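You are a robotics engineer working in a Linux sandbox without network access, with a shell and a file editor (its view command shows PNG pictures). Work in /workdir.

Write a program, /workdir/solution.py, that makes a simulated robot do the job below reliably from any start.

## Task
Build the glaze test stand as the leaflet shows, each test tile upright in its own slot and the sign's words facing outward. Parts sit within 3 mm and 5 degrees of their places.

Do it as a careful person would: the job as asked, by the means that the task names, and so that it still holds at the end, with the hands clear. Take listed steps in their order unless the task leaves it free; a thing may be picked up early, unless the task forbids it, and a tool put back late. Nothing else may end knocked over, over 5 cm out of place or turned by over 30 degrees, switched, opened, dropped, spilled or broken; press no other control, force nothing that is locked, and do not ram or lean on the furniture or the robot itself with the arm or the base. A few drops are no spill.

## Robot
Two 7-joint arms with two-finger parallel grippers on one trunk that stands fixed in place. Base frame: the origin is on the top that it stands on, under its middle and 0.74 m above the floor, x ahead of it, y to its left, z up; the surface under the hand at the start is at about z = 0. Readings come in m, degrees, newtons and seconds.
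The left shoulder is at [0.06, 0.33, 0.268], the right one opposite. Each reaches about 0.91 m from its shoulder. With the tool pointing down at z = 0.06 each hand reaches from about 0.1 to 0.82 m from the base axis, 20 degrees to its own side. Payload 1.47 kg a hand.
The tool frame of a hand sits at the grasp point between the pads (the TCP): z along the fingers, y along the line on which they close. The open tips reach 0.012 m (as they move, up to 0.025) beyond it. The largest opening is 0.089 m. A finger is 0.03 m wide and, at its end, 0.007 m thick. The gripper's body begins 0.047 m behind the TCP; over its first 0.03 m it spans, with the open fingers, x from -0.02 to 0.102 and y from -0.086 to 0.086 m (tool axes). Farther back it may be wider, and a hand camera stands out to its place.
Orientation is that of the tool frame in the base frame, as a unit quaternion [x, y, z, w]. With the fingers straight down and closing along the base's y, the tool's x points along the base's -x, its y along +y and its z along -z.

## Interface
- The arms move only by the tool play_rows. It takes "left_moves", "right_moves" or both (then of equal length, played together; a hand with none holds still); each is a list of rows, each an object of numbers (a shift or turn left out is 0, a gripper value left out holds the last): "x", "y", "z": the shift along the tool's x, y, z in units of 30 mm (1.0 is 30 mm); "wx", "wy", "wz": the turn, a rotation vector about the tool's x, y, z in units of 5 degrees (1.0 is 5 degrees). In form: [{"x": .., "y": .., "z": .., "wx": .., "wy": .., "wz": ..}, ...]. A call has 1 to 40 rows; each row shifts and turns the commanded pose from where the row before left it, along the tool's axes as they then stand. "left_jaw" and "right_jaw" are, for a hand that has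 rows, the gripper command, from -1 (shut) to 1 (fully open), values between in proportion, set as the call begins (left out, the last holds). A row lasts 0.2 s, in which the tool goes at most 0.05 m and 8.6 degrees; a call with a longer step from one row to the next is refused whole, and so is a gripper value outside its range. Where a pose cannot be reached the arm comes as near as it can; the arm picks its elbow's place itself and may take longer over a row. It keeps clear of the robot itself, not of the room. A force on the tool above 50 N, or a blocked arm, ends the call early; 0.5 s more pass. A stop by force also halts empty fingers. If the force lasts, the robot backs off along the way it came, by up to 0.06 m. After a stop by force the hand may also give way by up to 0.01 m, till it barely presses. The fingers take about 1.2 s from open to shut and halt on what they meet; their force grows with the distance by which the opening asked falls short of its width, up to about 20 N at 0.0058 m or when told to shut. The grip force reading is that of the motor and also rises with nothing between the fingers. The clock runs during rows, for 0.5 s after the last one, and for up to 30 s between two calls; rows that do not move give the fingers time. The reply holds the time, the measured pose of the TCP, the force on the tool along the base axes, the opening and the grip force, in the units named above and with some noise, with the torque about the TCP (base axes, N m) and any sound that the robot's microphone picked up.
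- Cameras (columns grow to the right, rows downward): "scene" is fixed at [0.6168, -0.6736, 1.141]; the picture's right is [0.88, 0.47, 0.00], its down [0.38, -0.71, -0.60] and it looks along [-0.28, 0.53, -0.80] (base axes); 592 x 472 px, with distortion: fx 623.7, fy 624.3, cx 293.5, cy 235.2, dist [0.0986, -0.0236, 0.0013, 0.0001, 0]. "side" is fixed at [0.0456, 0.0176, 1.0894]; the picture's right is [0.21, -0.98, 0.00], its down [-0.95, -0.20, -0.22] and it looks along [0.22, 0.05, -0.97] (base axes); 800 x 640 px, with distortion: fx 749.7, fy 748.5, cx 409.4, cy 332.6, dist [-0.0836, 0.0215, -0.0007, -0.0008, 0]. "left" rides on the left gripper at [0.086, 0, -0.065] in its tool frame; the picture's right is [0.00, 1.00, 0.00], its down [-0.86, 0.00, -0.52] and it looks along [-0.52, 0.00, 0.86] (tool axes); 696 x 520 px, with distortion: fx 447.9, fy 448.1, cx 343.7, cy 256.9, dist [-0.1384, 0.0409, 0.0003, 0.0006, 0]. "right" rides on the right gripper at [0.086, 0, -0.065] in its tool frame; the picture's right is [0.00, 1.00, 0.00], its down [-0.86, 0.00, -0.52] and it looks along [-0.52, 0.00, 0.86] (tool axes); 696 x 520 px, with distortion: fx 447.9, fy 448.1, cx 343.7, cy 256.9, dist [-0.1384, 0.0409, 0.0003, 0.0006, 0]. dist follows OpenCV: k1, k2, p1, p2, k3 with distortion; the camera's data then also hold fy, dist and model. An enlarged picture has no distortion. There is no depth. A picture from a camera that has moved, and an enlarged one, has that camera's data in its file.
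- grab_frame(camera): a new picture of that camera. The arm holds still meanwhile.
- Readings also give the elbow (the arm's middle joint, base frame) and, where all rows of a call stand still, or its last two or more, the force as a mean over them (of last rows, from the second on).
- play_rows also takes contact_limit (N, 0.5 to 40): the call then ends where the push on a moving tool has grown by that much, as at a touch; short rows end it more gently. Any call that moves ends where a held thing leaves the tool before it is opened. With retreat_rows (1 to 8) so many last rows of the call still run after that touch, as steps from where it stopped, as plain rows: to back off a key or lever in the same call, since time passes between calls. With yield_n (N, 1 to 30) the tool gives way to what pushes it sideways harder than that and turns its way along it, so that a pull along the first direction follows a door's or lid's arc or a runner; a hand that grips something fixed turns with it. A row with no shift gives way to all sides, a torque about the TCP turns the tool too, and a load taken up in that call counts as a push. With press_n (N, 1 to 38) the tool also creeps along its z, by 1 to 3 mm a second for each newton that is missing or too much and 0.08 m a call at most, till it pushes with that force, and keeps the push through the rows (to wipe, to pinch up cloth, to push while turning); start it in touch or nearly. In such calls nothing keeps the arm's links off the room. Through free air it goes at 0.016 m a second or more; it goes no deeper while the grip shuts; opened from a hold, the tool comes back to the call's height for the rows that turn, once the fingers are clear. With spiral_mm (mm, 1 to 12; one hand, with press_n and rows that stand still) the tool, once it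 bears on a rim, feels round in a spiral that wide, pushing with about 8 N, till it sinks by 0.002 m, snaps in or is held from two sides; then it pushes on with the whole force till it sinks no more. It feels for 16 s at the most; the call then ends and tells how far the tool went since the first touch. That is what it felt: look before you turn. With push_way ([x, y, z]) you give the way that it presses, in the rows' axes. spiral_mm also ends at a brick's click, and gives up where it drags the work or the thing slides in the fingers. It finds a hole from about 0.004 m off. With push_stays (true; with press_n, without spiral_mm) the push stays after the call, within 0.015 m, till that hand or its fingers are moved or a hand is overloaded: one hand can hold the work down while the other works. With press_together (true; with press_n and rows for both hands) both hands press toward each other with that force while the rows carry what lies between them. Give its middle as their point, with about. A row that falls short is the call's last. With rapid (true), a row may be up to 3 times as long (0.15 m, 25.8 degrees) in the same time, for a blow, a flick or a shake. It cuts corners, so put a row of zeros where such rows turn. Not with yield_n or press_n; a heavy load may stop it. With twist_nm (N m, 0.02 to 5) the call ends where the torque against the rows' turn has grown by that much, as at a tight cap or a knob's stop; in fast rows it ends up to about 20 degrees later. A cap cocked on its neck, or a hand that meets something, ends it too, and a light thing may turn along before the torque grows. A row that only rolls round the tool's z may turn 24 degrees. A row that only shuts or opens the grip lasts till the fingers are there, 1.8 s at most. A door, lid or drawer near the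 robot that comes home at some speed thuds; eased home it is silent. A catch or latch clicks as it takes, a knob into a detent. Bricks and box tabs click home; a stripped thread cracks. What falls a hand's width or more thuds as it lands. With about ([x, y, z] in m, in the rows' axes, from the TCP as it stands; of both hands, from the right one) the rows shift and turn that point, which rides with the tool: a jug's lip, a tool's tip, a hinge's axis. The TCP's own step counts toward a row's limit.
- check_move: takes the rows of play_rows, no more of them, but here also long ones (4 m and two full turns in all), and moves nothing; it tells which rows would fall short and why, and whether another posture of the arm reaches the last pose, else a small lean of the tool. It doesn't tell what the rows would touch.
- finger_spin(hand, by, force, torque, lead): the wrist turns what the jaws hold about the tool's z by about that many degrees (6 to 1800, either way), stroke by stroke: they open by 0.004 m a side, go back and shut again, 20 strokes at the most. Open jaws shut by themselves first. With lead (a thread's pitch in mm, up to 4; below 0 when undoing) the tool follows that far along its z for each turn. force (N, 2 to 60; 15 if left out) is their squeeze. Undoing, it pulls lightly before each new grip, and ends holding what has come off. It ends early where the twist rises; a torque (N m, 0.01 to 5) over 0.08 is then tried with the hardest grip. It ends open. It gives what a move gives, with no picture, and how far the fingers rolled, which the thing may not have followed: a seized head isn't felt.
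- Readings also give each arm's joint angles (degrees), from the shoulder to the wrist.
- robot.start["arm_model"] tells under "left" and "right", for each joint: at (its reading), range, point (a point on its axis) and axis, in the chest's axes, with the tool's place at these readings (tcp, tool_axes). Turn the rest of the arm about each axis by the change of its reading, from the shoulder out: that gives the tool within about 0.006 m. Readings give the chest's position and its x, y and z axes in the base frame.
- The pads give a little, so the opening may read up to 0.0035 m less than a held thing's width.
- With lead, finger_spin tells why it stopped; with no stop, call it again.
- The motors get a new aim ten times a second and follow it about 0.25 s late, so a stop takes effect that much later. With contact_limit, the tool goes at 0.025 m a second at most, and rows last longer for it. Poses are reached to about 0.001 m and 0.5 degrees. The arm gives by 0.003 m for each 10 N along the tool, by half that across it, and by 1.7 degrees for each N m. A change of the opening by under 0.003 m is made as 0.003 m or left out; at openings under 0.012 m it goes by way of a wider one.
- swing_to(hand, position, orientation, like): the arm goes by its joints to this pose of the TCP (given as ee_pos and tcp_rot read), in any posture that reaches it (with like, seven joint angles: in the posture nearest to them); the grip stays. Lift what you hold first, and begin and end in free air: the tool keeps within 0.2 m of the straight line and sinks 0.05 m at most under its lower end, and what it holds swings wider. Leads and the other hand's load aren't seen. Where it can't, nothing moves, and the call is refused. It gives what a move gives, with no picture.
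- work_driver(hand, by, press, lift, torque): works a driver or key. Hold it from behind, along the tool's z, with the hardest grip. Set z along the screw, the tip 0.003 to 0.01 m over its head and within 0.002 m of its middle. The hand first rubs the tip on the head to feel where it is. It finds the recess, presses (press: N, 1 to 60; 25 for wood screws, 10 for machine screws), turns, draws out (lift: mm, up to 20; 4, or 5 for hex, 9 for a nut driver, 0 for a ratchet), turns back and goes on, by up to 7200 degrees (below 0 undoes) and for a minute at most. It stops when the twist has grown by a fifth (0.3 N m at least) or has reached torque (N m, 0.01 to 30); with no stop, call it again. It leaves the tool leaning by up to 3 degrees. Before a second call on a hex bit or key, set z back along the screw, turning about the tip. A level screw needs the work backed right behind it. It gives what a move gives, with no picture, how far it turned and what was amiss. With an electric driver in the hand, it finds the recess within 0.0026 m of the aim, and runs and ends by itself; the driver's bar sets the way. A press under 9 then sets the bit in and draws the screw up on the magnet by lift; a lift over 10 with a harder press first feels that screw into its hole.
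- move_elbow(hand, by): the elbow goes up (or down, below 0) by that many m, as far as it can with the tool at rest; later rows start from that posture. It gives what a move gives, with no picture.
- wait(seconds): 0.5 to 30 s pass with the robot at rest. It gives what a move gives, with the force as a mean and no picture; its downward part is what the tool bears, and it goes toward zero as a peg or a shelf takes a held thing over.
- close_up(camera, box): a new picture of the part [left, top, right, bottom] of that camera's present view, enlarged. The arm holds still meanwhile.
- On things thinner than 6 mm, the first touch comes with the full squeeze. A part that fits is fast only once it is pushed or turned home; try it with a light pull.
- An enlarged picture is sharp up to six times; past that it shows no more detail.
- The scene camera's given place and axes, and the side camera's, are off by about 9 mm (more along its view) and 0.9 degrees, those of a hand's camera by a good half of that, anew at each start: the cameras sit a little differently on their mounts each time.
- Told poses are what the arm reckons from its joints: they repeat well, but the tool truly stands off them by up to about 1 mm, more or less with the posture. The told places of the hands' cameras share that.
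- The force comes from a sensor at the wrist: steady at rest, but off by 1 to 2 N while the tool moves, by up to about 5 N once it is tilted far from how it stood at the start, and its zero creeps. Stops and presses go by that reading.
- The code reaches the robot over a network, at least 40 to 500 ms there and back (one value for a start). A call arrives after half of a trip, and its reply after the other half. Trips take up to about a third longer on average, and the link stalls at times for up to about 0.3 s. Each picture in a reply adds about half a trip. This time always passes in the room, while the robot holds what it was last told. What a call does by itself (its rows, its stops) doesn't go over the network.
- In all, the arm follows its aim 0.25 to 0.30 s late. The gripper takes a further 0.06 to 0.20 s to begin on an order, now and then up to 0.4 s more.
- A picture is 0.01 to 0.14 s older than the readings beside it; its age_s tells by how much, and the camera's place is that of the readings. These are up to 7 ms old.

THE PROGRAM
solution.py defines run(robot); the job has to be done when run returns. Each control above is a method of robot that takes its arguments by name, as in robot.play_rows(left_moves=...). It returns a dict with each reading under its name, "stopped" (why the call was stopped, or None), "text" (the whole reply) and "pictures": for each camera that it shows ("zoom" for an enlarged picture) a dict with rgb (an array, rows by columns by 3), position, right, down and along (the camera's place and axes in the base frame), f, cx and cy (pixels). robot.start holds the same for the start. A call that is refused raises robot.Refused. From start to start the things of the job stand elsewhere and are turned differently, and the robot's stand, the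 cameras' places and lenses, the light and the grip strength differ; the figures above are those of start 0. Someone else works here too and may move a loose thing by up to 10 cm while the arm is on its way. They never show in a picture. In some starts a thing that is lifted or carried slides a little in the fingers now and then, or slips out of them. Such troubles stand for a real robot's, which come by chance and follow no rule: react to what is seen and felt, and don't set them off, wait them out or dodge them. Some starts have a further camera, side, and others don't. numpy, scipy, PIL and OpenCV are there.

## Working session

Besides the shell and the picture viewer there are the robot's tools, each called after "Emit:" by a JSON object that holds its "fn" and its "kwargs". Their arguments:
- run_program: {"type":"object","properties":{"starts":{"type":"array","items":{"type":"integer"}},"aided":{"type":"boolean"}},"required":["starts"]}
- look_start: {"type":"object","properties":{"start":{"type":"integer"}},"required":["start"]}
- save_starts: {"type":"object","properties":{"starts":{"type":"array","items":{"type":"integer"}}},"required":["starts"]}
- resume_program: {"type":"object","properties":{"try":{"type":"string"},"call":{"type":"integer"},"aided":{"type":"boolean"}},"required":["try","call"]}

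Start 0 reads:
time_s: 0.0
left_ee_pos: [0.4253, 0.1823, 0.2562]
left_tcp_rot: [0.0, 1.0, 0.0, 0.0]
left_force: [0.0, 0.0, 0.0]
left_torque: [0.0, 0.0, 0.0]
left_opening: 0.0887
left_finger_force: 0.0
left_joint angles: [38.5, -16.1, -14.9, 128.3, -4.4, 67.3, -154.2]
left_elbow: [0.043, 0.361, 0.5638]
right_ee_pos: [0.3554, -0.1644, 0.3421]
right_tcp_rot: [0.0, 1.0, 0.0, 0.0]
right_force: [0.0, 0.0, 0.0]
right_torque: [0.0, 0.0, 0.0]
right_opening: 0.0887
right_finger_force: 0.0
right_joint angles: [62.9, -30.7, -25.0, 123.6, -12.5, 84.9, -137.8]
right_elbow: [0.03, -0.4369, 0.544]
chest position: [-0.0001, -0.0002, 0.2678]
chest axes: [[1.0, 0.0, 0.0], [0.0, 1.0, 0.0], [0.0, 0.0, 1.0]]
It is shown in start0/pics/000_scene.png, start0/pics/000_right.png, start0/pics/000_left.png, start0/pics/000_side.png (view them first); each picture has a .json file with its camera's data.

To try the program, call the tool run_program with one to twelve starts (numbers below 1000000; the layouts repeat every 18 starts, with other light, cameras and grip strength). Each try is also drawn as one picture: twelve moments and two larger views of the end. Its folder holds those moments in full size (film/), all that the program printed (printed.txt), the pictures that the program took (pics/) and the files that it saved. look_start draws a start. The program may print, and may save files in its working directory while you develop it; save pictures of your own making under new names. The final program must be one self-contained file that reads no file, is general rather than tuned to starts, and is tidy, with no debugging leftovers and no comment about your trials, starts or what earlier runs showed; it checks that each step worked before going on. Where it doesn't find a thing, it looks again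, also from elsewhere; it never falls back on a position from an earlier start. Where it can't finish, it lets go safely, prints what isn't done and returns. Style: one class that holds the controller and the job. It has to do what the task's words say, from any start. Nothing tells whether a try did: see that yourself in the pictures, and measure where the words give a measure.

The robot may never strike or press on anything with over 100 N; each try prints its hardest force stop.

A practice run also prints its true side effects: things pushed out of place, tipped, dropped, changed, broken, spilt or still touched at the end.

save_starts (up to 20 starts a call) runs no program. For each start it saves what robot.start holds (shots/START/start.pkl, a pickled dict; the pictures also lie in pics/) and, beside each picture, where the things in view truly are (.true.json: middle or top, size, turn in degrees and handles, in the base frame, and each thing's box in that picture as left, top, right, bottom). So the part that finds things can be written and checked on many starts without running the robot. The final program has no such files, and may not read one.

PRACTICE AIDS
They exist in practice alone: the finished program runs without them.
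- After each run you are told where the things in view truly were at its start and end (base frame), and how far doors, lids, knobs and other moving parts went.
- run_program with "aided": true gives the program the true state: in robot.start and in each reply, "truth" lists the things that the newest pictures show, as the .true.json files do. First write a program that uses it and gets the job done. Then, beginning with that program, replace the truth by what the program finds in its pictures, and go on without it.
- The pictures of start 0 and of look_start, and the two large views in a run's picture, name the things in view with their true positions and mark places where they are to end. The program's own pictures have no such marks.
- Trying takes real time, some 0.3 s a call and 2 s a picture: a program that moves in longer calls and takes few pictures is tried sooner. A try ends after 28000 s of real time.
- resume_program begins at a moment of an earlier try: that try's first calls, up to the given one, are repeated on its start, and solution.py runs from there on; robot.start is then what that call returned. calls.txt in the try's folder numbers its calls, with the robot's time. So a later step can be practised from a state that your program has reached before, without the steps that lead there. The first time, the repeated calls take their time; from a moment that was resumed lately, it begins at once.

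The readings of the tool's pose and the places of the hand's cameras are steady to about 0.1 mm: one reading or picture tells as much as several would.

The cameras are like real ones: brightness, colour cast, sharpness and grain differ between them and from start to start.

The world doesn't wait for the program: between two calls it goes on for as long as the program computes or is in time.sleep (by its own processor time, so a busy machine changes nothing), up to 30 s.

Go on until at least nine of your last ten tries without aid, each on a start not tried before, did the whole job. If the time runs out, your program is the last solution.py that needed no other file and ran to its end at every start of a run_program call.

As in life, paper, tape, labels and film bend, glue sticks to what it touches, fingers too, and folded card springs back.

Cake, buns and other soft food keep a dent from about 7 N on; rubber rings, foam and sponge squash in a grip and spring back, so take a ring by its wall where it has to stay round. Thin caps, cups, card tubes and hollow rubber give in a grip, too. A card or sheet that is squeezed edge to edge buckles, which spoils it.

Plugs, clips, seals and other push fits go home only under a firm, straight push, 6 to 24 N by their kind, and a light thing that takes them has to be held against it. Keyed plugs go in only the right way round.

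```bash
cd /workdir; ls -laR . | head -60; nproc; free -g; python3 -c "import sys,numpy,scipy,cv2,PIL; print(sys.version,numpy.__version__,scipy.__version__,cv2.__version__,PIL.__version__)"
```

```text
.:
total 16
drwxr-xr-x  4 agent agent 4096 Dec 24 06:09 .
drwxr-xr-x 22 root  root  4096 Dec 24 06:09 ..
drwxr-xr-x  2 agent agent 4096 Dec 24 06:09 pics
drwxr-xr-x  3 agent agent 4096 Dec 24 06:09 start0

./pics:
total 8
drwxr-xr-x 2 agent agent 4096 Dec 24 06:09 .
drwxr-xr-x 4 agent agent 4096 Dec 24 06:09 ..

./start0:
total 12
drwxr-xr-x 3 agent agent 4096 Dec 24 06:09 .
drwxr-xr-x 4 agent agent 4096 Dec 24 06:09 ..
drwxr-xr-x 2 agent agent 4096 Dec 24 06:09 pics

./start0/pics:
total 2032
drwxr-xr-x 2 agent agent   4096 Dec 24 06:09 .
drwxr-xr-x 3 agent agent   4096 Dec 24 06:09 ..
-rw-r--r-- 1 agent agent    274 Jan  1  1970 000_left.json
-rw-r--r-- 1 agent agent 460390 Jan  1  1970 000_left.png
-rw-r--r-- 1 agent agent    276 Jan  1  1970 000_right.json
-rw-r--r-- 1 agent agent 450761 Jan  1  1970 000_right.png
-rw-r--r-- 1 agent agent    275 Jan  1  1970 000_scene.json
-rw-r--r-- 1 agent agent 406467 Jan  1  1970 000_scene.png
-rw-r--r-- 1 agent agent    276 Jan  1  1970 000_side.json
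-rw-r--r-- 1 agent agent 726419 Jan  1  1970 000_side.png
2
               total        used        free      shared  buff/cache   available
Mem:               3           0           3           0           0           3
Swap:              0           0           0
3.13.15 (main, Aug  5 2026, 12:25:43) [GCC 15.3.0] 2.3.5 1.16.1 4.12.0 12.3.0
```

View /workdir/start0/pics/000_scene.png

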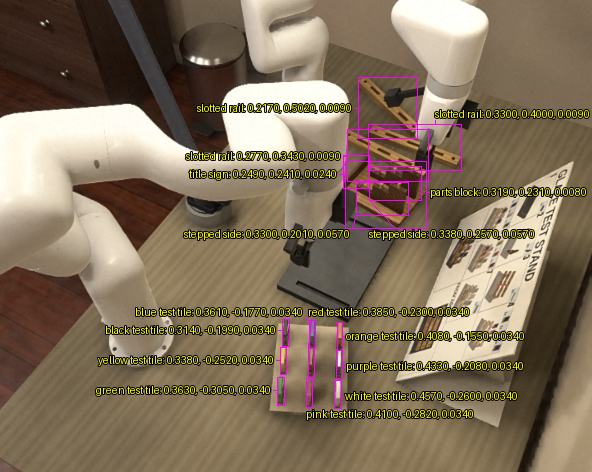

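View /workdir/start0/pics/000_side.png

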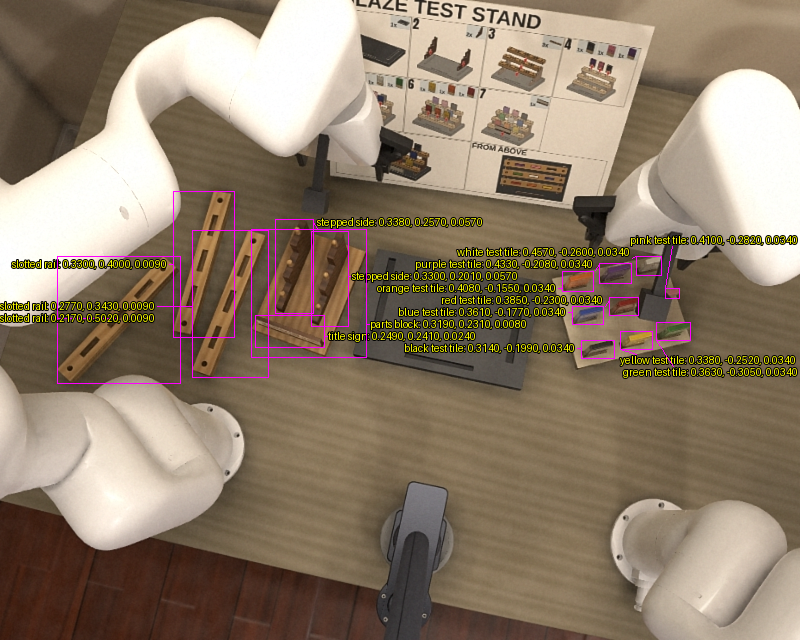

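View /workdir/start0/pics/000_left.png

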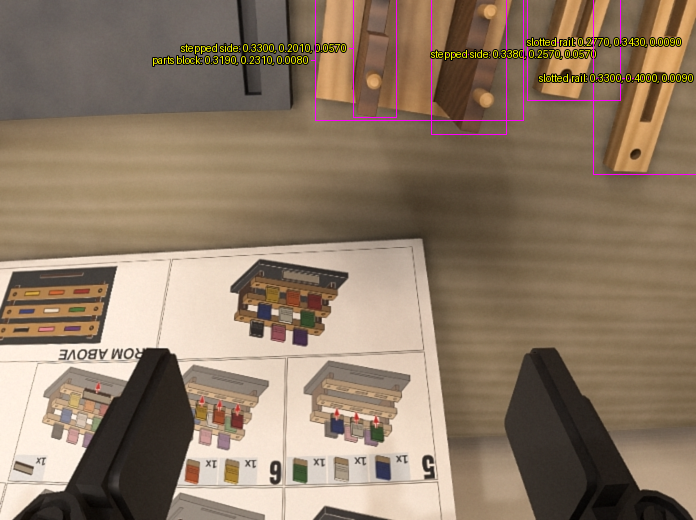

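View /workdir/start0/pics/000_right.png

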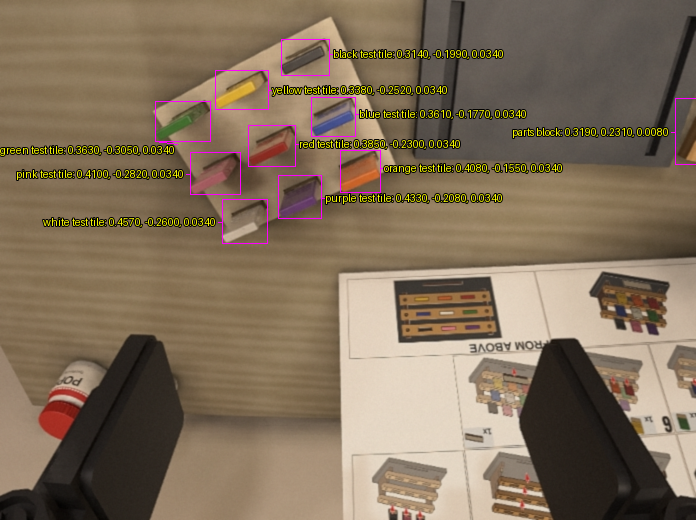

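Emit:
{"fn": "save_starts", "kwargs": {"starts": [0,1,2,3,4,5,6,7,8,9,10,11,12,13,14,15,16,17]}}

```text
shots/0: start.pkl, pics/000_scene.true.json, pics/000_right.true.json, pics/000_left.true.json, pics/000_side.true.json
shots/1: start.pkl, pics/000_scene.true.json, pics/000_right.true.json, pics/000_left.true.json, pics/000_side.true.json
shots/2: start.pkl, pics/000_scene.true.json, pics/000_right.true.json, pics/000_left.true.json, pics/000_side.true.json
shots/3: start.pkl, pics/000_scene.true.json, pics/000_right.true.json, pics/000_left.true.json, pics/000_side.true.json
shots/4: start.pkl, pics/000_scene.true.json, pics/000_right.true.json, pics/000_left.true.json, pics/000_side.true.json
shots/5: start.pkl, pics/000_scene.true.json, pics/000_right.true.json, pics/000_left.true.json, pics/000_side.true.json
shots/6: start.pkl, pics/000_scene.true.json, pics/000_right.true.json, pics/000_left.true.json, pics/000_side.true.json
shots/7: start.pkl, pics/000_scene.true.json, pics/000_right.true.json, pics/000_left.true.json, pics/000_side.true.json
shots/8: start.pkl, pics/000_scene.true.json, pics/000_right.true.json, pics/000_left.true.json, pics/000_side.true.json
shots/9: start.pkl, pics/000_scene.true.json, pics/000_right.true.json, pics/000_left.true.json, pics/000_side.true.json
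shots/10: start.pkl, pics/000_scene.true.json, pics/000_right.true.json, pics/000_left.true.json, pics/000_side.true.json
shots/11: start.pkl, pics/000_scene.true.json, pics/000_right.true.json, pics/000_left.true.json, pics/000_side.true.json
shots/12: start.pkl, pics/000_scene.true.json, pics/000_right.true.json, pics/000_left.true.json, pics/000_side.true.json
shots/13: start.pkl, pics/000_scene.true.json, pics/000_right.true.json, pics/000_left.true.json, pics/000_side.true.json
shots/14: start.pkl, pics/000_scene.true.json, pics/000_right.true.json, pics/000_left.true.json, pics/000_side.true.json
shots/15: start.pkl, pics/000_scene.true.json, pics/000_right.true.json, pics/000_left.true.json, pics/000_side.true.json
shots/16: start.pkl, pics/000_scene.true.json, pics/000_right.true.json, pics/000_left.true.json, pics/000_side.true.json
shots/17: start.pkl, pics/000_scene.true.json, pics/000_right.true.json, pics/000_left.true.json, pics/000_side.true.json
```

```bash
cd /workdir; cat start0/pics/*.json; ls -R shots | head -40
```

```text
{"position": [0.3387, 0.1827, 0.3211], "right": [0.0021, 1.0, -0.0011], "down": [0.8557, -0.0012, 0.5175], "along": [0.5175, -0.002, -0.8557], "f": 447.9, "cx": 343.7, "cy": 256.9, "fy": 448.1, "dist": [-0.1384, 0.0409, 0.0003, 0.0006, 0], "model": "radial", "age_s": 0.108}{"position": [0.2684, -0.1648, 0.4069], "right": [0.0012, 1.0, -0.0008], "down": [0.8558, -0.0007, 0.5172], "along": [0.5172, -0.0013, -0.8558], "f": 447.9, "cx": 343.7, "cy": 256.9, "fy": 448.1, "dist": [-0.1384, 0.0409, 0.0003, 0.0006, 0], "model": "radial", "age_s": 0.104}{"position": [0.6168, -0.6736, 1.141], "right": [0.8812, 0.4728, 0.0], "down": [0.3796, -0.7075, -0.5961], "along": [-0.2818, 0.5252, -0.8029], "f": 623.7, "cx": 293.5, "cy": 235.2, "fy": 624.3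, "dist": [0.0986, -0.0236, 0.0013, 0.0001, 0], "model": "radial", "age_s": 0.097}{"position": [0.0456, 0.0176, 1.0894], "right": [0.2083, -0.9781, 0.0], "down": [-0.953, -0.203, -0.2248], "along": [0.2198, 0.0468, -0.9744], "f": 749.7, "cx": 409.4, "cy": 332.6, "fy": 748.5, "dist": [-0.0836, 0.0215, -0.0007, -0.0008, 0], "model": "radial", "age_s": 0.123}shots:
0
1
10
11
12
13
14
15
16
17
2
3
4
5
6
7
8
9

shots/0:
pics
start.pkl

shots/0/pics:
000_left.json
000_left.png
000_left.true.json
000_right.json
000_right.png
000_right.true.json
000_scene.json
000_scene.png
000_scene.true.json
000_side.json
000_side.png
000_side.true.json

shots/1:
pics
```

```bash
cd /workdir; python3 -c "
import pickle,json
s=pickle.load(open('shots/0/start.pkl','rb'))
for k,v in s.items():
    if k=='pictures':
        for c,p in v.items(): print(c,{a:(b.shape if hasattr(b,'shape') and a=='rgb' else b) for a,b in p.items()})
    else: print(k,repr(v))
"; python3 -c "
import json
d=json.load(open('shots/0/pics/000_side.true.json'))
print(type(d))
for t in (d if isinstance(d,list) else d.items()): print(t)
"
```

```text
stopped None
text 'time_s: 0.0\nleft_ee_pos: [0.4253, 0.1823, 0.2562]\nleft_tcp_rot: [0.0, 1.0, 0.0, 0.0]\nleft_force: [0.0, 0.0, 0.0]\nleft_torque: [0.0, 0.0, 0.0]\nleft_opening: 0.0887\nleft_finger_force: 0.0\nleft_joint angles: [38.5, -16.1, -14.9, 128.3, -4.4, 67.3, -154.2]\nleft_elbow: [0.043, 0.361, 0.5638]\nright_ee_pos: [0.3554, -0.1644, 0.3421]\nright_tcp_rot: [0.0, 1.0, 0.0, 0.0]\nright_force: [0.0, 0.0, 0.0]\nright_torque: [0.0, 0.0, 0.0]\nright_opening: 0.0887\nright_finger_force: 0.0\nright_joint angles: [62.9, -30.7, -25.0, 123.6, -12.5, 84.9, -137.8]\nright_elbow: [0.03, -0.4369, 0.544]\nchest position: [-0.0001, -0.0002, 0.2678]\nchest axes: [[1.0, 0.0, 0.0], [0.0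, 1.0, 0.0], [0.0, 0.0, 1.0]]'
time_s 0.0
left_ee_pos [0.4253, 0.1823, 0.2562]
left_tcp_rot [0.0, 1.0, 0.0, 0.0]
left_force [0.0, 0.0, 0.0]
left_torque [0.0, 0.0, 0.0]
left_opening 0.0887
left_finger_force 0.0
left_joint angles [38.5, -16.1, -14.9, 128.3, -4.4, 67.3, -154.2]
left_elbow [0.043, 0.361, 0.5638]
right_ee_pos [0.3554, -0.1644, 0.3421]
right_tcp_rot [0.0, 1.0, 0.0, 0.0]
right_force [0.0, 0.0, 0.0]
right_torque [0.0, 0.0, 0.0]
right_opening 0.0887
right_finger_force 0.0
right_joint angles [62.9, -30.7, -25.0, 123.6, -12.5, 84.9, -137.8]
right_elbow [0.03, -0.4369, 0.544]
chest position [-0.0001, -0.0002, 0.2678]
chest axes [[1.0, 0.0, 0.0], [0.0, 1.0, 0.0], [0.0, 0.0, 1.0]]
scene {'position': array([ 0.6168, -0.6736,  1.141 ]), 'right': array([0.8812, 0.4728, 0.    ]), 'down': array([ 0.3796, -0.7075, -0.5961]), 'along': array([-0.2818,  0.5252, -0.8029]), 'f': 623.7, 'cx': 293.5, 'cy': 235.2, 'fy': 624.3, 'dist': array([ 0.0986, -0.0236,  0.0013,  0.0001,  0.    ]), 'model': 'radial', 'age_s': 0.097, 'rgb': (472, 592, 3)}
right {'position': array([ 0.2684, -0.1648,  0.4069]), 'right': array([ 1.2e-03,  1.0e+00, -8.0e-04]), 'down': array([ 8.558e-01, -7.000e-04,  5.172e-01]), 'along': array([ 0.5172, -0.0013, -0.8558]), 'f': 447.9, 'cx': 343.7, 'cy': 256.9, 'fy': 448.1, 'dist': array([-0.1384,  0.0409,  0.0003,  0.0006,  0.    ]), 'model': 'radial', 'age_s': 0.104, 'rgb': (520, 696, 3)}
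left {'position': array([0.3387, 0.1827, 0.3211]), 'right': array([ 0.0021,  1.    , -0.0011]), 'down': array([ 0.8557, -0.0012,  0.5175]), 'along': array([ 0.5175, -0.002 , -0.8557]), 'f': 447.9, 'cx': 343.7, 'cy': 256.9, 'fy': 448.1, 'dist': array([-0.1384,  0.0409,  0.0003,  0.0006,  0.    ]), 'model': 'radial', 'age_s': 0.108, 'rgb': (520, 696, 3)}
side {'position': array([0.0456, 0.0176, 1.0894]), 'right': array([ 0.2083, -0.9781,  0.    ]), 'down': array([-0.953 , -0.203 , -0.2248]), 'along': array([ 0.2198,  0.0468, -0.9744]), 'f': 749.7, 'cx': 409.4, 'cy': 332.6, 'fy': 748.5, 'dist': array([-0.0836,  0.0215, -0.0007, -0.0008,  0.    ]), 'model': 'radial', 'age_s': 0.123, 'rgb': (640, 800, 3)}
arm_model {'left': {'at': [38.46, -16.12, -14.92, 128.31, -4.41, 67.32, -154.24], 'range': [[-175.0, 175.0], [-116.0, 118.0], [-175.0, 175.0], [-3.0, 181.0], [-175.0, 175.0], [-95.0, 178.0], [-175.0, 175.0]], 'point': [[0.06, 0.33, 0.0], [0.06, 0.33, 0.0], [-0.0037, 0.3806, 0.2815], [0.0429, 0.3609, 0.2956], [0.3568, 0.2156, 0.235], [0.3568, 0.2156, 0.235], [0.4253, 0.1825, 0.1381]], 'axis': [[0.0, 0.0, -1.0], [0.622, 0.7831, 0.0], [0.2174, -0.1726, -0.9607], [0.4074, 0.9105, -0.0714], [-0.8308, 0.4019, 0.385], [0.4353, 0.9003, -0.0004], [-0.0003, 0.0007, 1.0]], 'slides': [False, False, False, False, False, False, False], 'tcp': [0.4253, 0.1824, -0.0117], 'tool_axes': [[-1.0, 0.0008, -0.0003], [0.0008, 1.0, -0.0007], [0.0003, -0.0007, -1.0]]}, 'right': {'at': [62.94, -30.73, -24.97, 123.56, -12.53, 84.88, -137.76], 'range': [[-175.0, 175.0], [-116.0, 118.0], [-175.0, 175.0], [-3.0, 181.0], [-175.0, 175.0], [-95.0, 178.0], [-175.0, 175.0]], 'point': [[0.06, -0.33, 0.0], [0.06, -0.33, 0.0], [-0.0081, -0.4633, 0.2519], [0.0302, -0.437, 0.2762], [0.299, -0.2155, 0.321], [0.299,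 -0.2155, 0.321], [0.3553, -0.1644, 0.224]], 'axis': [[0.0, 0.0, 1.0], [-0.8905, 0.455, 0.0], [-0.2324, -0.455, 0.8596], [-0.6421, 0.7356, 0.2157], [0.7372, 0.6697, -0.0892], [-0.6724, 0.7402, -0.0003], [0.0002, -0.0003, -1.0]], 'slides': [False, False, False, False, False, False, False], 'tcp': [0.3553, -0.1644, 0.0742], 'tool_axes': [[-1.0, -0.0002, -0.0002], [-0.0002, 1.0, -0.0003], [0.0002, -0.0003, -1.0]]}}
<class 'dict'>
('time_s', 0.0)
('things', [{'name': 'stepped side', 'centre': [0.338, 0.257, 0.057], 'size': [0.01, 0.12, 0.101], 'yaw': -98.0, 'tilt': 0, 'foot_top_z': [0.006, 0.107], 'box': [275, 219, 313, 313]}, {'name': 'stepped side', 'centre': [0.33, 0.201, 0.057], 'size': [0.01, 0.12, 0.101], 'yaw': -98.0, 'tilt': 0, 'foot_top_z': [0.006, 0.107], 'box': [311, 231, 348, 326]}, {'name': 'title sign', 'centre': [0.249, 0.241, 0.024], 'size': [0.1, 0.006, 0.036], 'yaw': -98.0, 'tilt': 0, 'foot_top_z': [0.006, 0.042], 'box': [255, 315, 324, 347]}, {'name': 'slotted rail', 'centre': [0.277, 0.343, 0.009], 'size': [0.228, 0.028, 0.018], 'yaw': -6.0, 'tilt': 0, 'foot_top_z': [0.0, 0.018], 'box': [192, 230, 268, 377]}, {'name': 'red test tile', 'centre': [0.385, -0.23, 0.034], 'size': [0.034, 0.008, 0.055], 'yaw': -65.0, 'tilt': 0, 'foot_top_z': [0.006, 0.061], 'box': [609, 297, 638, 315]}, {'name': 'orange test tile', 'centre': [0.408, -0.155, 0.034], 'size': [0.034, 0.008, 0.055], 'yaw': -65.0, 'tilt': 0, 'foot_top_z': [0.006, 0.061], 'box': [562, 271, 593, 291]}, {'name': 'yellow test tile', 'centre': [0.338, -0.252, 0.034], 'size': [0.034, 0.008, 0.055], 'yaw': -65.0, 'tilt': 0, 'foot_top_z': [0.006, 0.061], 'box': [620, 331, 652, 349]}, {'name': 'slotted rail', 'centre': [0.33, 0.4, 0.009], 'size': [0.228, 0.028, 0.018], 'yaw': 0.0, 'tilt': 0, 'foot_top_z': [0.0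, 0.018], 'box': [173, 191, 234, 337]}, {'name': 'green test tile', 'centre': [0.363, -0.305, 0.034], 'size': [0.034, 0.008, 0.055], 'yaw': -65.0, 'tilt': 0, 'foot_top_z': [0.006, 0.061], 'box': [656, 322, 690, 340]}, {'name': 'white test tile', 'centre': [0.457, -0.26, 0.034], 'size': [0.034, 0.008, 0.055], 'yaw': -65.0, 'tilt': 0, 'foot_top_z': [0.006, 0.061], 'box': [636, 256, 661, 275]}, {'name': 'blue test tile', 'centre': [0.361, -0.177, 0.034], 'size': [0.034, 0.008, 0.055], 'yaw': -65.0, 'tilt': 0, 'foot_top_z': [0.006, 0.061], 'box': [572, 306, 603, 324]}, {'name': 'slotted rail', 'centre': [0.217, 0.502, 0.009], 'size': [0.228, 0.028, 0.018], 'yaw': -28.0, 'tilt': 0, 'foot_top_z': [0.0, 0.018], 'box': [57, 256, 180, 383]}, {'name': 'purple test tile', 'centre': [0.433, -0.208, 0.034], 'size': [0.034, 0.008, 0.055], 'yaw': -65.0, 'tilt': 0, 'foot_top_z': [0.006, 0.061], 'box': [599, 263, 631, 283]}, {'name': 'pink test tile', 'centre': [0.41, -0.282, 0.034], 'size': [0.034, 0.008, 0.055], 'yaw': -65.0, 'tilt': 0, 'foot_top_z': [0.006, 0.061], 'box': [665, 288, 679, 298]}, {'name': 'black test tile', 'centre': [0.314, -0.199, 0.034], 'size': [0.034, 0.008, 0.055], 'yaw': -65.0, 'tilt': 0, 'foot_top_z': [0.006, 0.061], 'box': [581, 340, 614, 358]}, {'name': 'parts block', 'centre': [0.319, 0.231, 0.008], 'size': [0.116, 0.17, 0.015], 'yaw': -98.0, 'tilt': 0, 'foot_top_z': [0.0, 0.015], 'box': [251, 229, 366, 357]}])
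```

```bash
cd /workdir; cat > mont.py <<'E'
import cv2,numpy as np,glob,os,sys
def mont(ims,cols,w=None):
    h=max(i.shape[0] for i in ims); w=max(i.shape[1] for i in ims)
    rows=(len(ims)+cols-1)//cols
    M=np.zeros((rows*h,cols*w,3),np.uint8)
    for k,i in enumerate(ims):
        M[k//cols*h:k//cols*h+i.shape[0],k%cols*w:k%cols*w+i.shape[1]]=i
    return M
E
mkdir -p v; python3 -c "
from mont import *
for part,r in enumerate([range(0,9),range(9,18)]):
    ims=[]
    for s in r:
        i=cv2.imread(f'shots/{s}/pics/000_scene.png'); cv2.putText(i,str(s),(10,30),0,1,(0,255,0),2); ims.append(i)
    cv2.imwrite(f'v/scene{part}.png',mont(ims,3))
"; for s in $(seq 0 17); do echo $s $(ls shots/$s/pics/*.png | xargs -n1 basename); done
```

```text
0 000_left.png 000_right.png 000_scene.png 000_side.png
1 000_left.png 000_right.png 000_scene.png 000_side.png
2 000_left.png 000_right.png 000_scene.png 000_side.png
3 000_left.png 000_right.png 000_scene.png 000_side.png
4 000_left.png 000_right.png 000_scene.png 000_side.png
5 000_left.png 000_right.png 000_scene.png 000_side.png
6 000_left.png 000_right.png 000_scene.png 000_side.png
7 000_left.png 000_right.png 000_scene.png 000_side.png
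8 000_left.png 000_right.png 000_scene.png 000_side.png
9 000_left.png 000_right.png 000_scene.png 000_side.png
10 000_left.png 000_right.png 000_scene.png 000_side.png
11 000_left.png 000_right.png 000_scene.png 000_side.png
12 000_left.png 000_right.png 000_scene.png 000_side.png
13 000_left.png 000_right.png 000_scene.png 000_side.png
14 000_left.png 000_right.png 000_scene.png 000_side.png
15 000_left.png 000_right.png 000_scene.png 000_side.png
16 000_left.png 000_right.png 000_scene.png 000_side.png
17 000_left.png 000_right.png 000_scene.png 000_side.png
```

View /workdir/v/scene0.png

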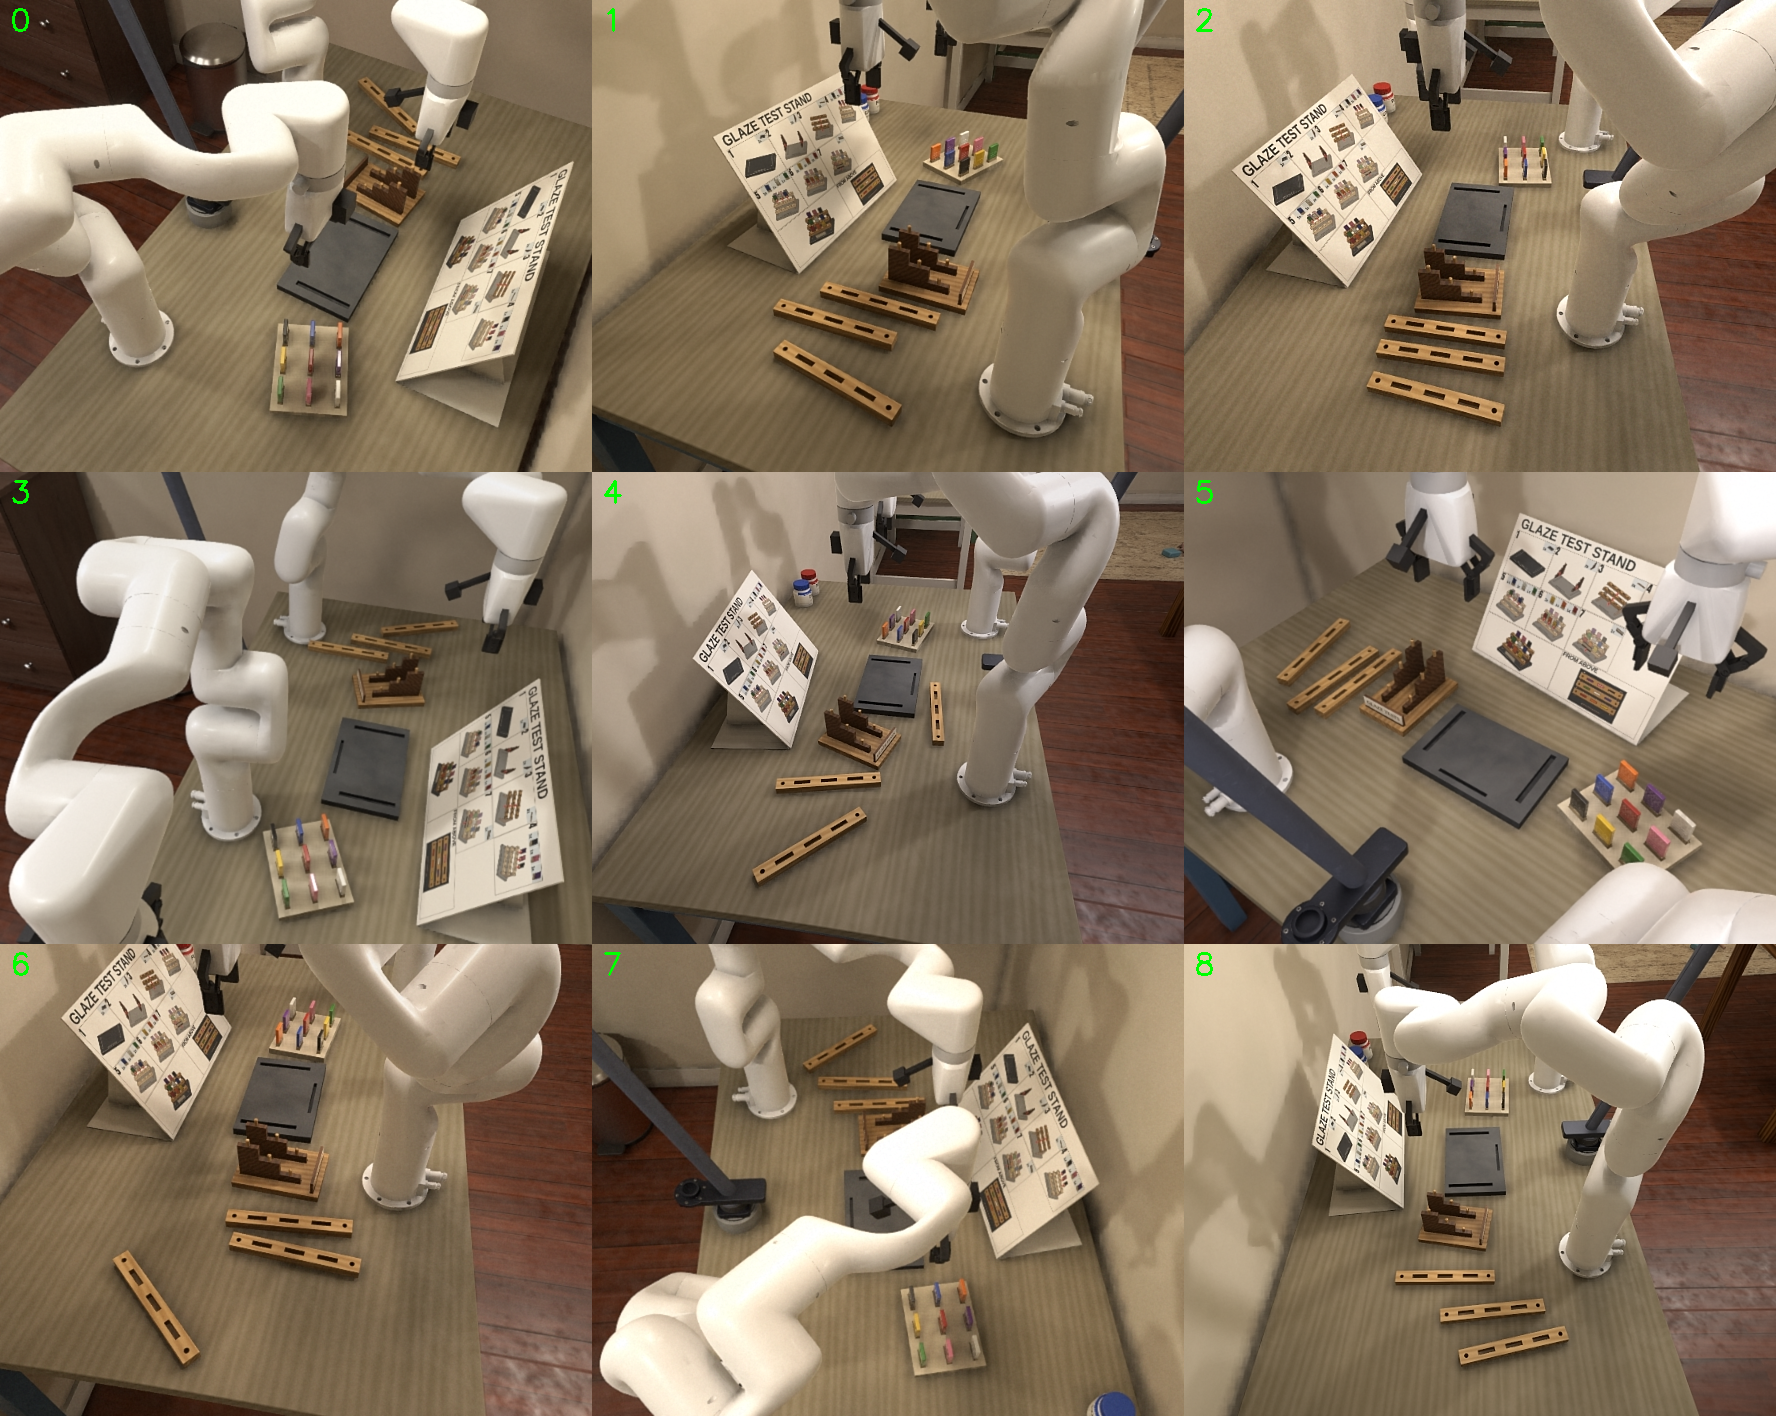

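View /workdir/v/scene1.png

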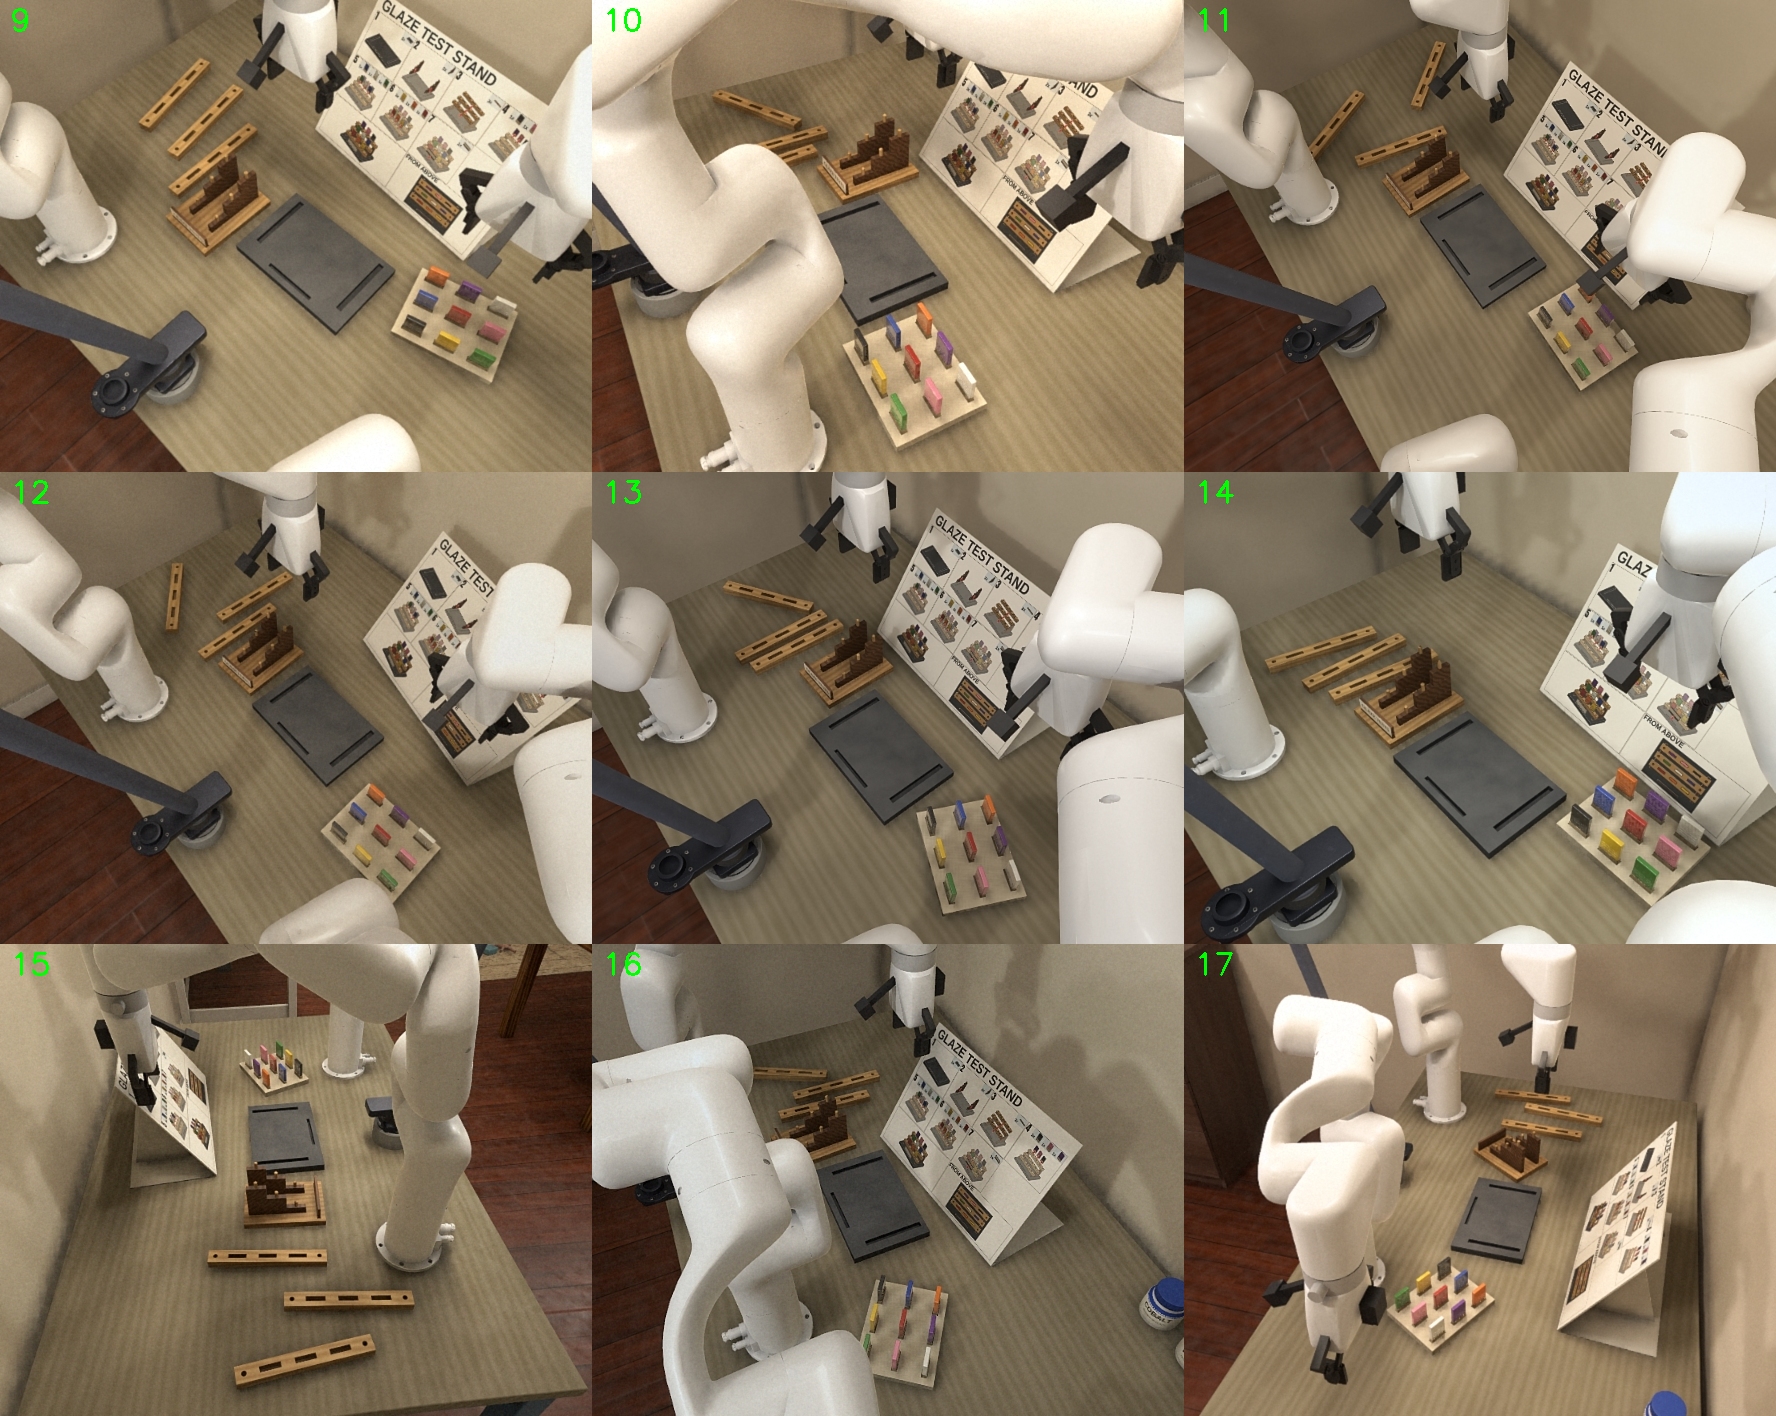

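```bash
cd /workdir; python3 -c "
from mont import *
for part,r in enumerate([range(0,9),range(9,18)]):
    ims=[]
    for s in r:
        i=cv2.imread(f'shots/{s}/pics/000_side.png'); i=cv2.resize(i,None,fx=0.75,fy=0.75,interpolation=cv2.INTER_AREA); cv2.putText(i,str(s),(10,30),0,1,(0,255,0),2); ims.append(i)
    cv2.imwrite(f'v/side{part}.png',mont(ims,3))
"
python3 -c "
import json,pickle,glob
for s in range(18):
    T={}
    for f in glob.glob(f'shots/{s}/pics/*.true.json'):
        for t in json.load(open(f))['things']:
            T[(t['name'],tuple(t['centre']))]=t
    st=pickle.load(open(f'shots/{s}/start.pkl','rb'))
    print('---',s,st['left_ee_pos'],st['right_ee_pos'],st['left_tcp_rot'],st['right_tcp_rot'],st['chest position'])
    out=[]
    for k in sorted(T):
        t=T[k]
        if 'tile' in t['name'] and t['name'][:3]!='red': continue
        out.append(f\"{t['name']} {t['centre'][0]},{t['centre'][1]} y{t['yaw']:.0f}\")
    print(' | '.join(out))
"
```

```text
--- 0 [0.4253, 0.1823, 0.2562] [0.3554, -0.1644, 0.3421] [0.0, 1.0, 0.0, 0.0] [0.0, 1.0, 0.0, 0.0] [-0.0001, -0.0002, 0.2678]
parts block 0.319,0.231 y-98 | red test tile 0.385,-0.23 y-65 | slotted rail 0.217,0.502 y-28 | slotted rail 0.277,0.343 y-6 | slotted rail 0.33,0.4 y0 | stepped side 0.33,0.201 y-98 | stepped side 0.338,0.257 y-98 | title sign 0.249,0.241 y-98
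--- 1 [0.4626, -0.0173, 0.3072] [0.4157, -0.4445, 0.2832] [0.0, 1.0, 0.0, 0.0] [-0.001, 1.0, -0.001, 0.0] [-0.0002, 0.0002, 0.2681]
leaflet 0.581,-0.007 y-97 | red test tile 0.319,-0.353 y-117 | slotted rail 0.33,0.24 y0 | slotted rail 0.334,0.413 y-11 | slotted rail 0.386,0.31 y1 | stepped side 0.277,0.112 y-90 | stepped side 0.277,0.168 y-90 | title sign 0.191,0.141 y-90
--- 2 [0.3509, 0.1747, 0.3396] [0.45, -0.1068, 0.2533] [-0.002, 1.0, 0.001, -0.001] [0.0, 1.0, 0.001, 0.001] [0.0001, 0.0001, 0.268]
leaflet 0.618,0.097 y-98 | red test tile 0.219,-0.168 y-83 | slotted rail 0.32,0.526 y173 | slotted rail 0.326,0.454 y-2 | slotted rail 0.328,0.4 y-2 | stepped side 0.33,0.328 y-88 | stepped side 0.332,0.272 y-88 | title sign 0.245,0.296 y-88
--- 3 [0.51, 0.0256, 0.3083] [0.106, -0.7278, 0.2819] [0.0, 1.0, 0.0, 0.0] [0.001, 1.0, 0.0, 0.0] [-0.0001, 0.0, 0.268]
leaflet 0.554,-0.252 y-90 | red test tile 0.24,-0.406 y-63 | slotted rail 0.203,0.259 y0 | slotted rail 0.318,0.314 y-3 | slotted rail 0.39,0.416 y-157 | stepped side 0.338,0.162 y-72 | stepped side 0.355,0.108 y-72 | title sign 0.264,0.109 y-72
--- 4 [0.389, 0.0418, 0.3059] [0.3783, -0.2665, 0.3298] [-0.001, 1.0, 0.0, -0.001] [-0.001, 1.0, 0.0, 0.0] [0.0, -0.0003, 0.2679]
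red test tile 0.305,-0.26 y-105 | slate plinth 0.32,0.02 y-90 | slotted rail 0.181,0.12 y-85 | slotted rail 0.396,0.533 y43 | slotted rail 0.403,0.388 y13 | stepped side 0.366,0.217 y-111 | stepped side 0.385,0.269 y-111 | title sign 0.295,0.273 y-111
--- 5 [0.3715, 0.1234, 0.3167] [0.3968, -0.2379, 0.2879] [0.0, 1.0, 0.0, 0.0] [-0.001, 1.0, -0.001, 0.0] [0.0001, -0.0001, 0.268]
red test tile 0.337,-0.243 y-112 | slotted rail 0.327,0.407 y-2 | slotted rail 0.349,0.356 y-1 | slotted rail 0.369,0.511 y11 | stepped side 0.386,0.213 y-91 | stepped side 0.387,0.269 y-91 | title sign 0.3,0.243 y-91
--- 6 [0.3911, 0.2476, 0.3285] [0.4584, -0.0642, 0.2593] [0.0, 1.0, 0.0, 0.0] [0.0, 1.0, 0.0, 0.0] [0.0001, 0.0001, 0.2681]
leaflet 0.606,0.074 y-93 | red test tile 0.305,-0.127 y-97 | slotted rail 0.225,0.523 y-4 | slotted rail 0.245,0.46 y3 | slotted rail 0.429,0.653 y-41 | stepped side 0.296,0.305 y-94 | stepped side 0.299,0.361 y-94 | title sign 0.212,0.339 y-94
--- 7 [0.4546, 0.0884, 0.2597] [0.3971, -0.2382, 0.3357] [-0.001, 1.0, 0.0, 0.001] [0.0, 1.0, 0.001, 0.001] [-0.0001, 0.0001, 0.2679]
leaflet 0.628,0.079 y-82 | red test tile 0.426,-0.287 y-85 | slotted rail 0.237,0.49 y36 | slotted rail 0.291,0.365 y-4 | slotted rail 0.33,0.29 y0 | stepped side 0.377,0.23 y-89 | stepped side 0.378,0.174 y-89 | title sign 0.291,0.2 y-89
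--- 8 [0.4516, 0.1027, 0.2576] [0.5662, -0.3473, 0.2418] [-0.001, 1.0, 0.0, 0.001] [0.001, 1.0, 0.0, 0.001] [-0.0002, -0.0, 0.2679]
cobalt glaze jar 0.71,-0.42 y-72 | red test tile 0.267,-0.261 y-95 | slotted rail 0.252,0.539 y10 | slotted rail 0.292,0.466 y4 | slotted rail 0.397,0.384 y-2 | stepped side 0.381,0.211 y-101 | stepped side 0.392,0.266 y-101 | title sign 0.302,0.256 y-101
--- 9 [0.3844, 0.0737, 0.3317] [0.356, -0.296, 0.3388] [-0.001, 1.0, 0.0, 0.0] [-0.002, 1.0, 0.0, 0.001] [-0.0001, -0.0002, 0.2682]
red test tile 0.395,-0.289 y-76 | slotted rail 0.351,0.279 y1 | slotted rail 0.41,0.368 y10 | slotted rail 0.416,0.477 y13 | stepped side 0.286,0.152 y-92 | stepped side 0.288,0.208 y-92 | title sign 0.201,0.183 y-92
--- 10 [0.4927, 0.0287, 0.2681] [0.4052, -0.458, 0.3408] [-0.001, 1.0, 0.0, 0.002] [0.001, 1.0, -0.001, 0.0] [0.0, 0.0001, 0.2681]
leaflet 0.639,-0.084 y-89 | red test tile 0.266,-0.322 y-91 | slotted rail 0.241,0.227 y3 | slotted rail 0.287,0.285 y0 | slotted rail 0.298,0.431 y-58 | stepped side 0.435,0.151 y-88 | stepped side 0.436,0.095 y-88 | title sign 0.349,0.12 y-88
--- 11 [0.4271, 0.1782, 0.2519] [0.3885, -0.2507, 0.3009] [-0.001, 1.0, 0.0, 0.0] [-0.002, 1.0, 0.0, 0.002] [-0.0002, -0.0001, 0.268]
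parts block 0.305,0.228 y-88 | red test tile 0.372,-0.257 y-93 | slotted rail 0.205,0.488 y29 | slotted rail 0.307,0.342 y-9 | slotted rail 0.485,0.502 y41 | stepped side 0.319,0.256 y-88 | stepped side 0.321,0.2 y-88 | title sign 0.234,0.226 y-88
--- 12 [0.3637, 0.145, 0.3152] [0.4064, -0.2204, 0.263] [0.0, 1.0, 0.001, 0.0] [-0.001, 1.0, 0.0, 0.0] [0.0, -0.0, 0.268]
leaflet 0.6,-0.106 y-105 | red test tile 0.241,-0.25 y-86 | slotted rail 0.287,0.535 y-127 | slotted rail 0.343,0.337 y3 | slotted rail 0.444,0.4 y180 | stepped side 0.346,0.263 y-87 | stepped side 0.35,0.207 y-87 | title sign 0.262,0.23 y-87
--- 13 [0.4212, 0.1923, 0.3147] [0.4016, -0.2297, 0.3233] [-0.001, 1.0, 0.0, 0.0] [-0.001, 1.0, 0.0, 0.001] [0.0001, 0.0001, 0.268]
parts block 0.388,0.229 y-90 | red test tile 0.32,-0.234 y-115 | slotted rail 0.33,0.4 y0 | slotted rail 0.342,0.353 y-1 | slotted rail 0.368,0.531 y123 | stepped side 0.403,0.201 y-90 | stepped side 0.403,0.257 y-90 | title sign 0.317,0.229 y-90
--- 14 [0.3572, 0.1606, 0.3464] [0.4119, -0.2105, 0.3079] [0.0, 1.0, 0.0, 0.0] [0.0, 1.0, 0.0, -0.001] [-0.0002, 0.0, 0.268]
red test tile 0.423,-0.219 y-89 | slotted rail 0.298,0.488 y-11 | slotted rail 0.328,0.407 y0 | slotted rail 0.348,0.333 y-6 | stepped side 0.348,0.26 y-89 | stepped side 0.349,0.204 y-89 | title sign 0.262,0.231 y-89
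--- 15 [0.5289, 0.095, 0.2651] [0.3746, -0.2722, 0.3487] [-0.001, 1.0, 0.0, 0.0] [0.0, 1.0, 0.0, 0.001] [0.0003, 0.0001, 0.2679]
leaflet 0.549,-0.118 y-86 | red test tile 0.27,-0.322 y-68 | slotted rail 0.203,0.44 y-6 | slotted rail 0.292,0.536 y7 | slotted rail 0.339,0.332 y-7 | stepped side 0.305,0.166 y-94 | stepped side 0.309,0.222 y-94 | title sign 0.222,0.2 y-94
--- 16 [0.4622, -0.011, 0.316] [0.0683, -0.7305, 0.2745] [0.002, 1.0, 0.0, 0.0] [0.0, 1.0, 0.0, 0.0] [0.0, -0.0001, 0.2679]
leaflet 0.544,-0.146 y-81 | red test tile 0.265,-0.424 y-126 | slotted rail 0.272,0.352 y153 | slotted rail 0.331,0.194 y-3 | slotted rail 0.383,0.251 y-1 | stepped side 0.278,0.118 y-86 | stepped side 0.282,0.062 y-86 | title sign 0.194,0.085 y-86
--- 17 [0.3884, 0.0502, 0.3328] [0.2445, -0.6856, 0.3095] [-0.001, 1.0, -0.001, 0.0] [-0.001, 1.0, 0.0, 0.0] [-0.0, 0.0001, 0.268]
red test tile 0.265,-0.367 y-120 | slate plinth 0.32,-0.08 y-90 | slotted rail 0.299,0.46 y-177 | slotted rail 0.355,0.299 y-1 | slotted rail 0.402,0.392 y175 | stepped side 0.292,0.128 y-123 | stepped side 0.323,0.175 y-123 | title sign 0.236,0.199 y-123
```

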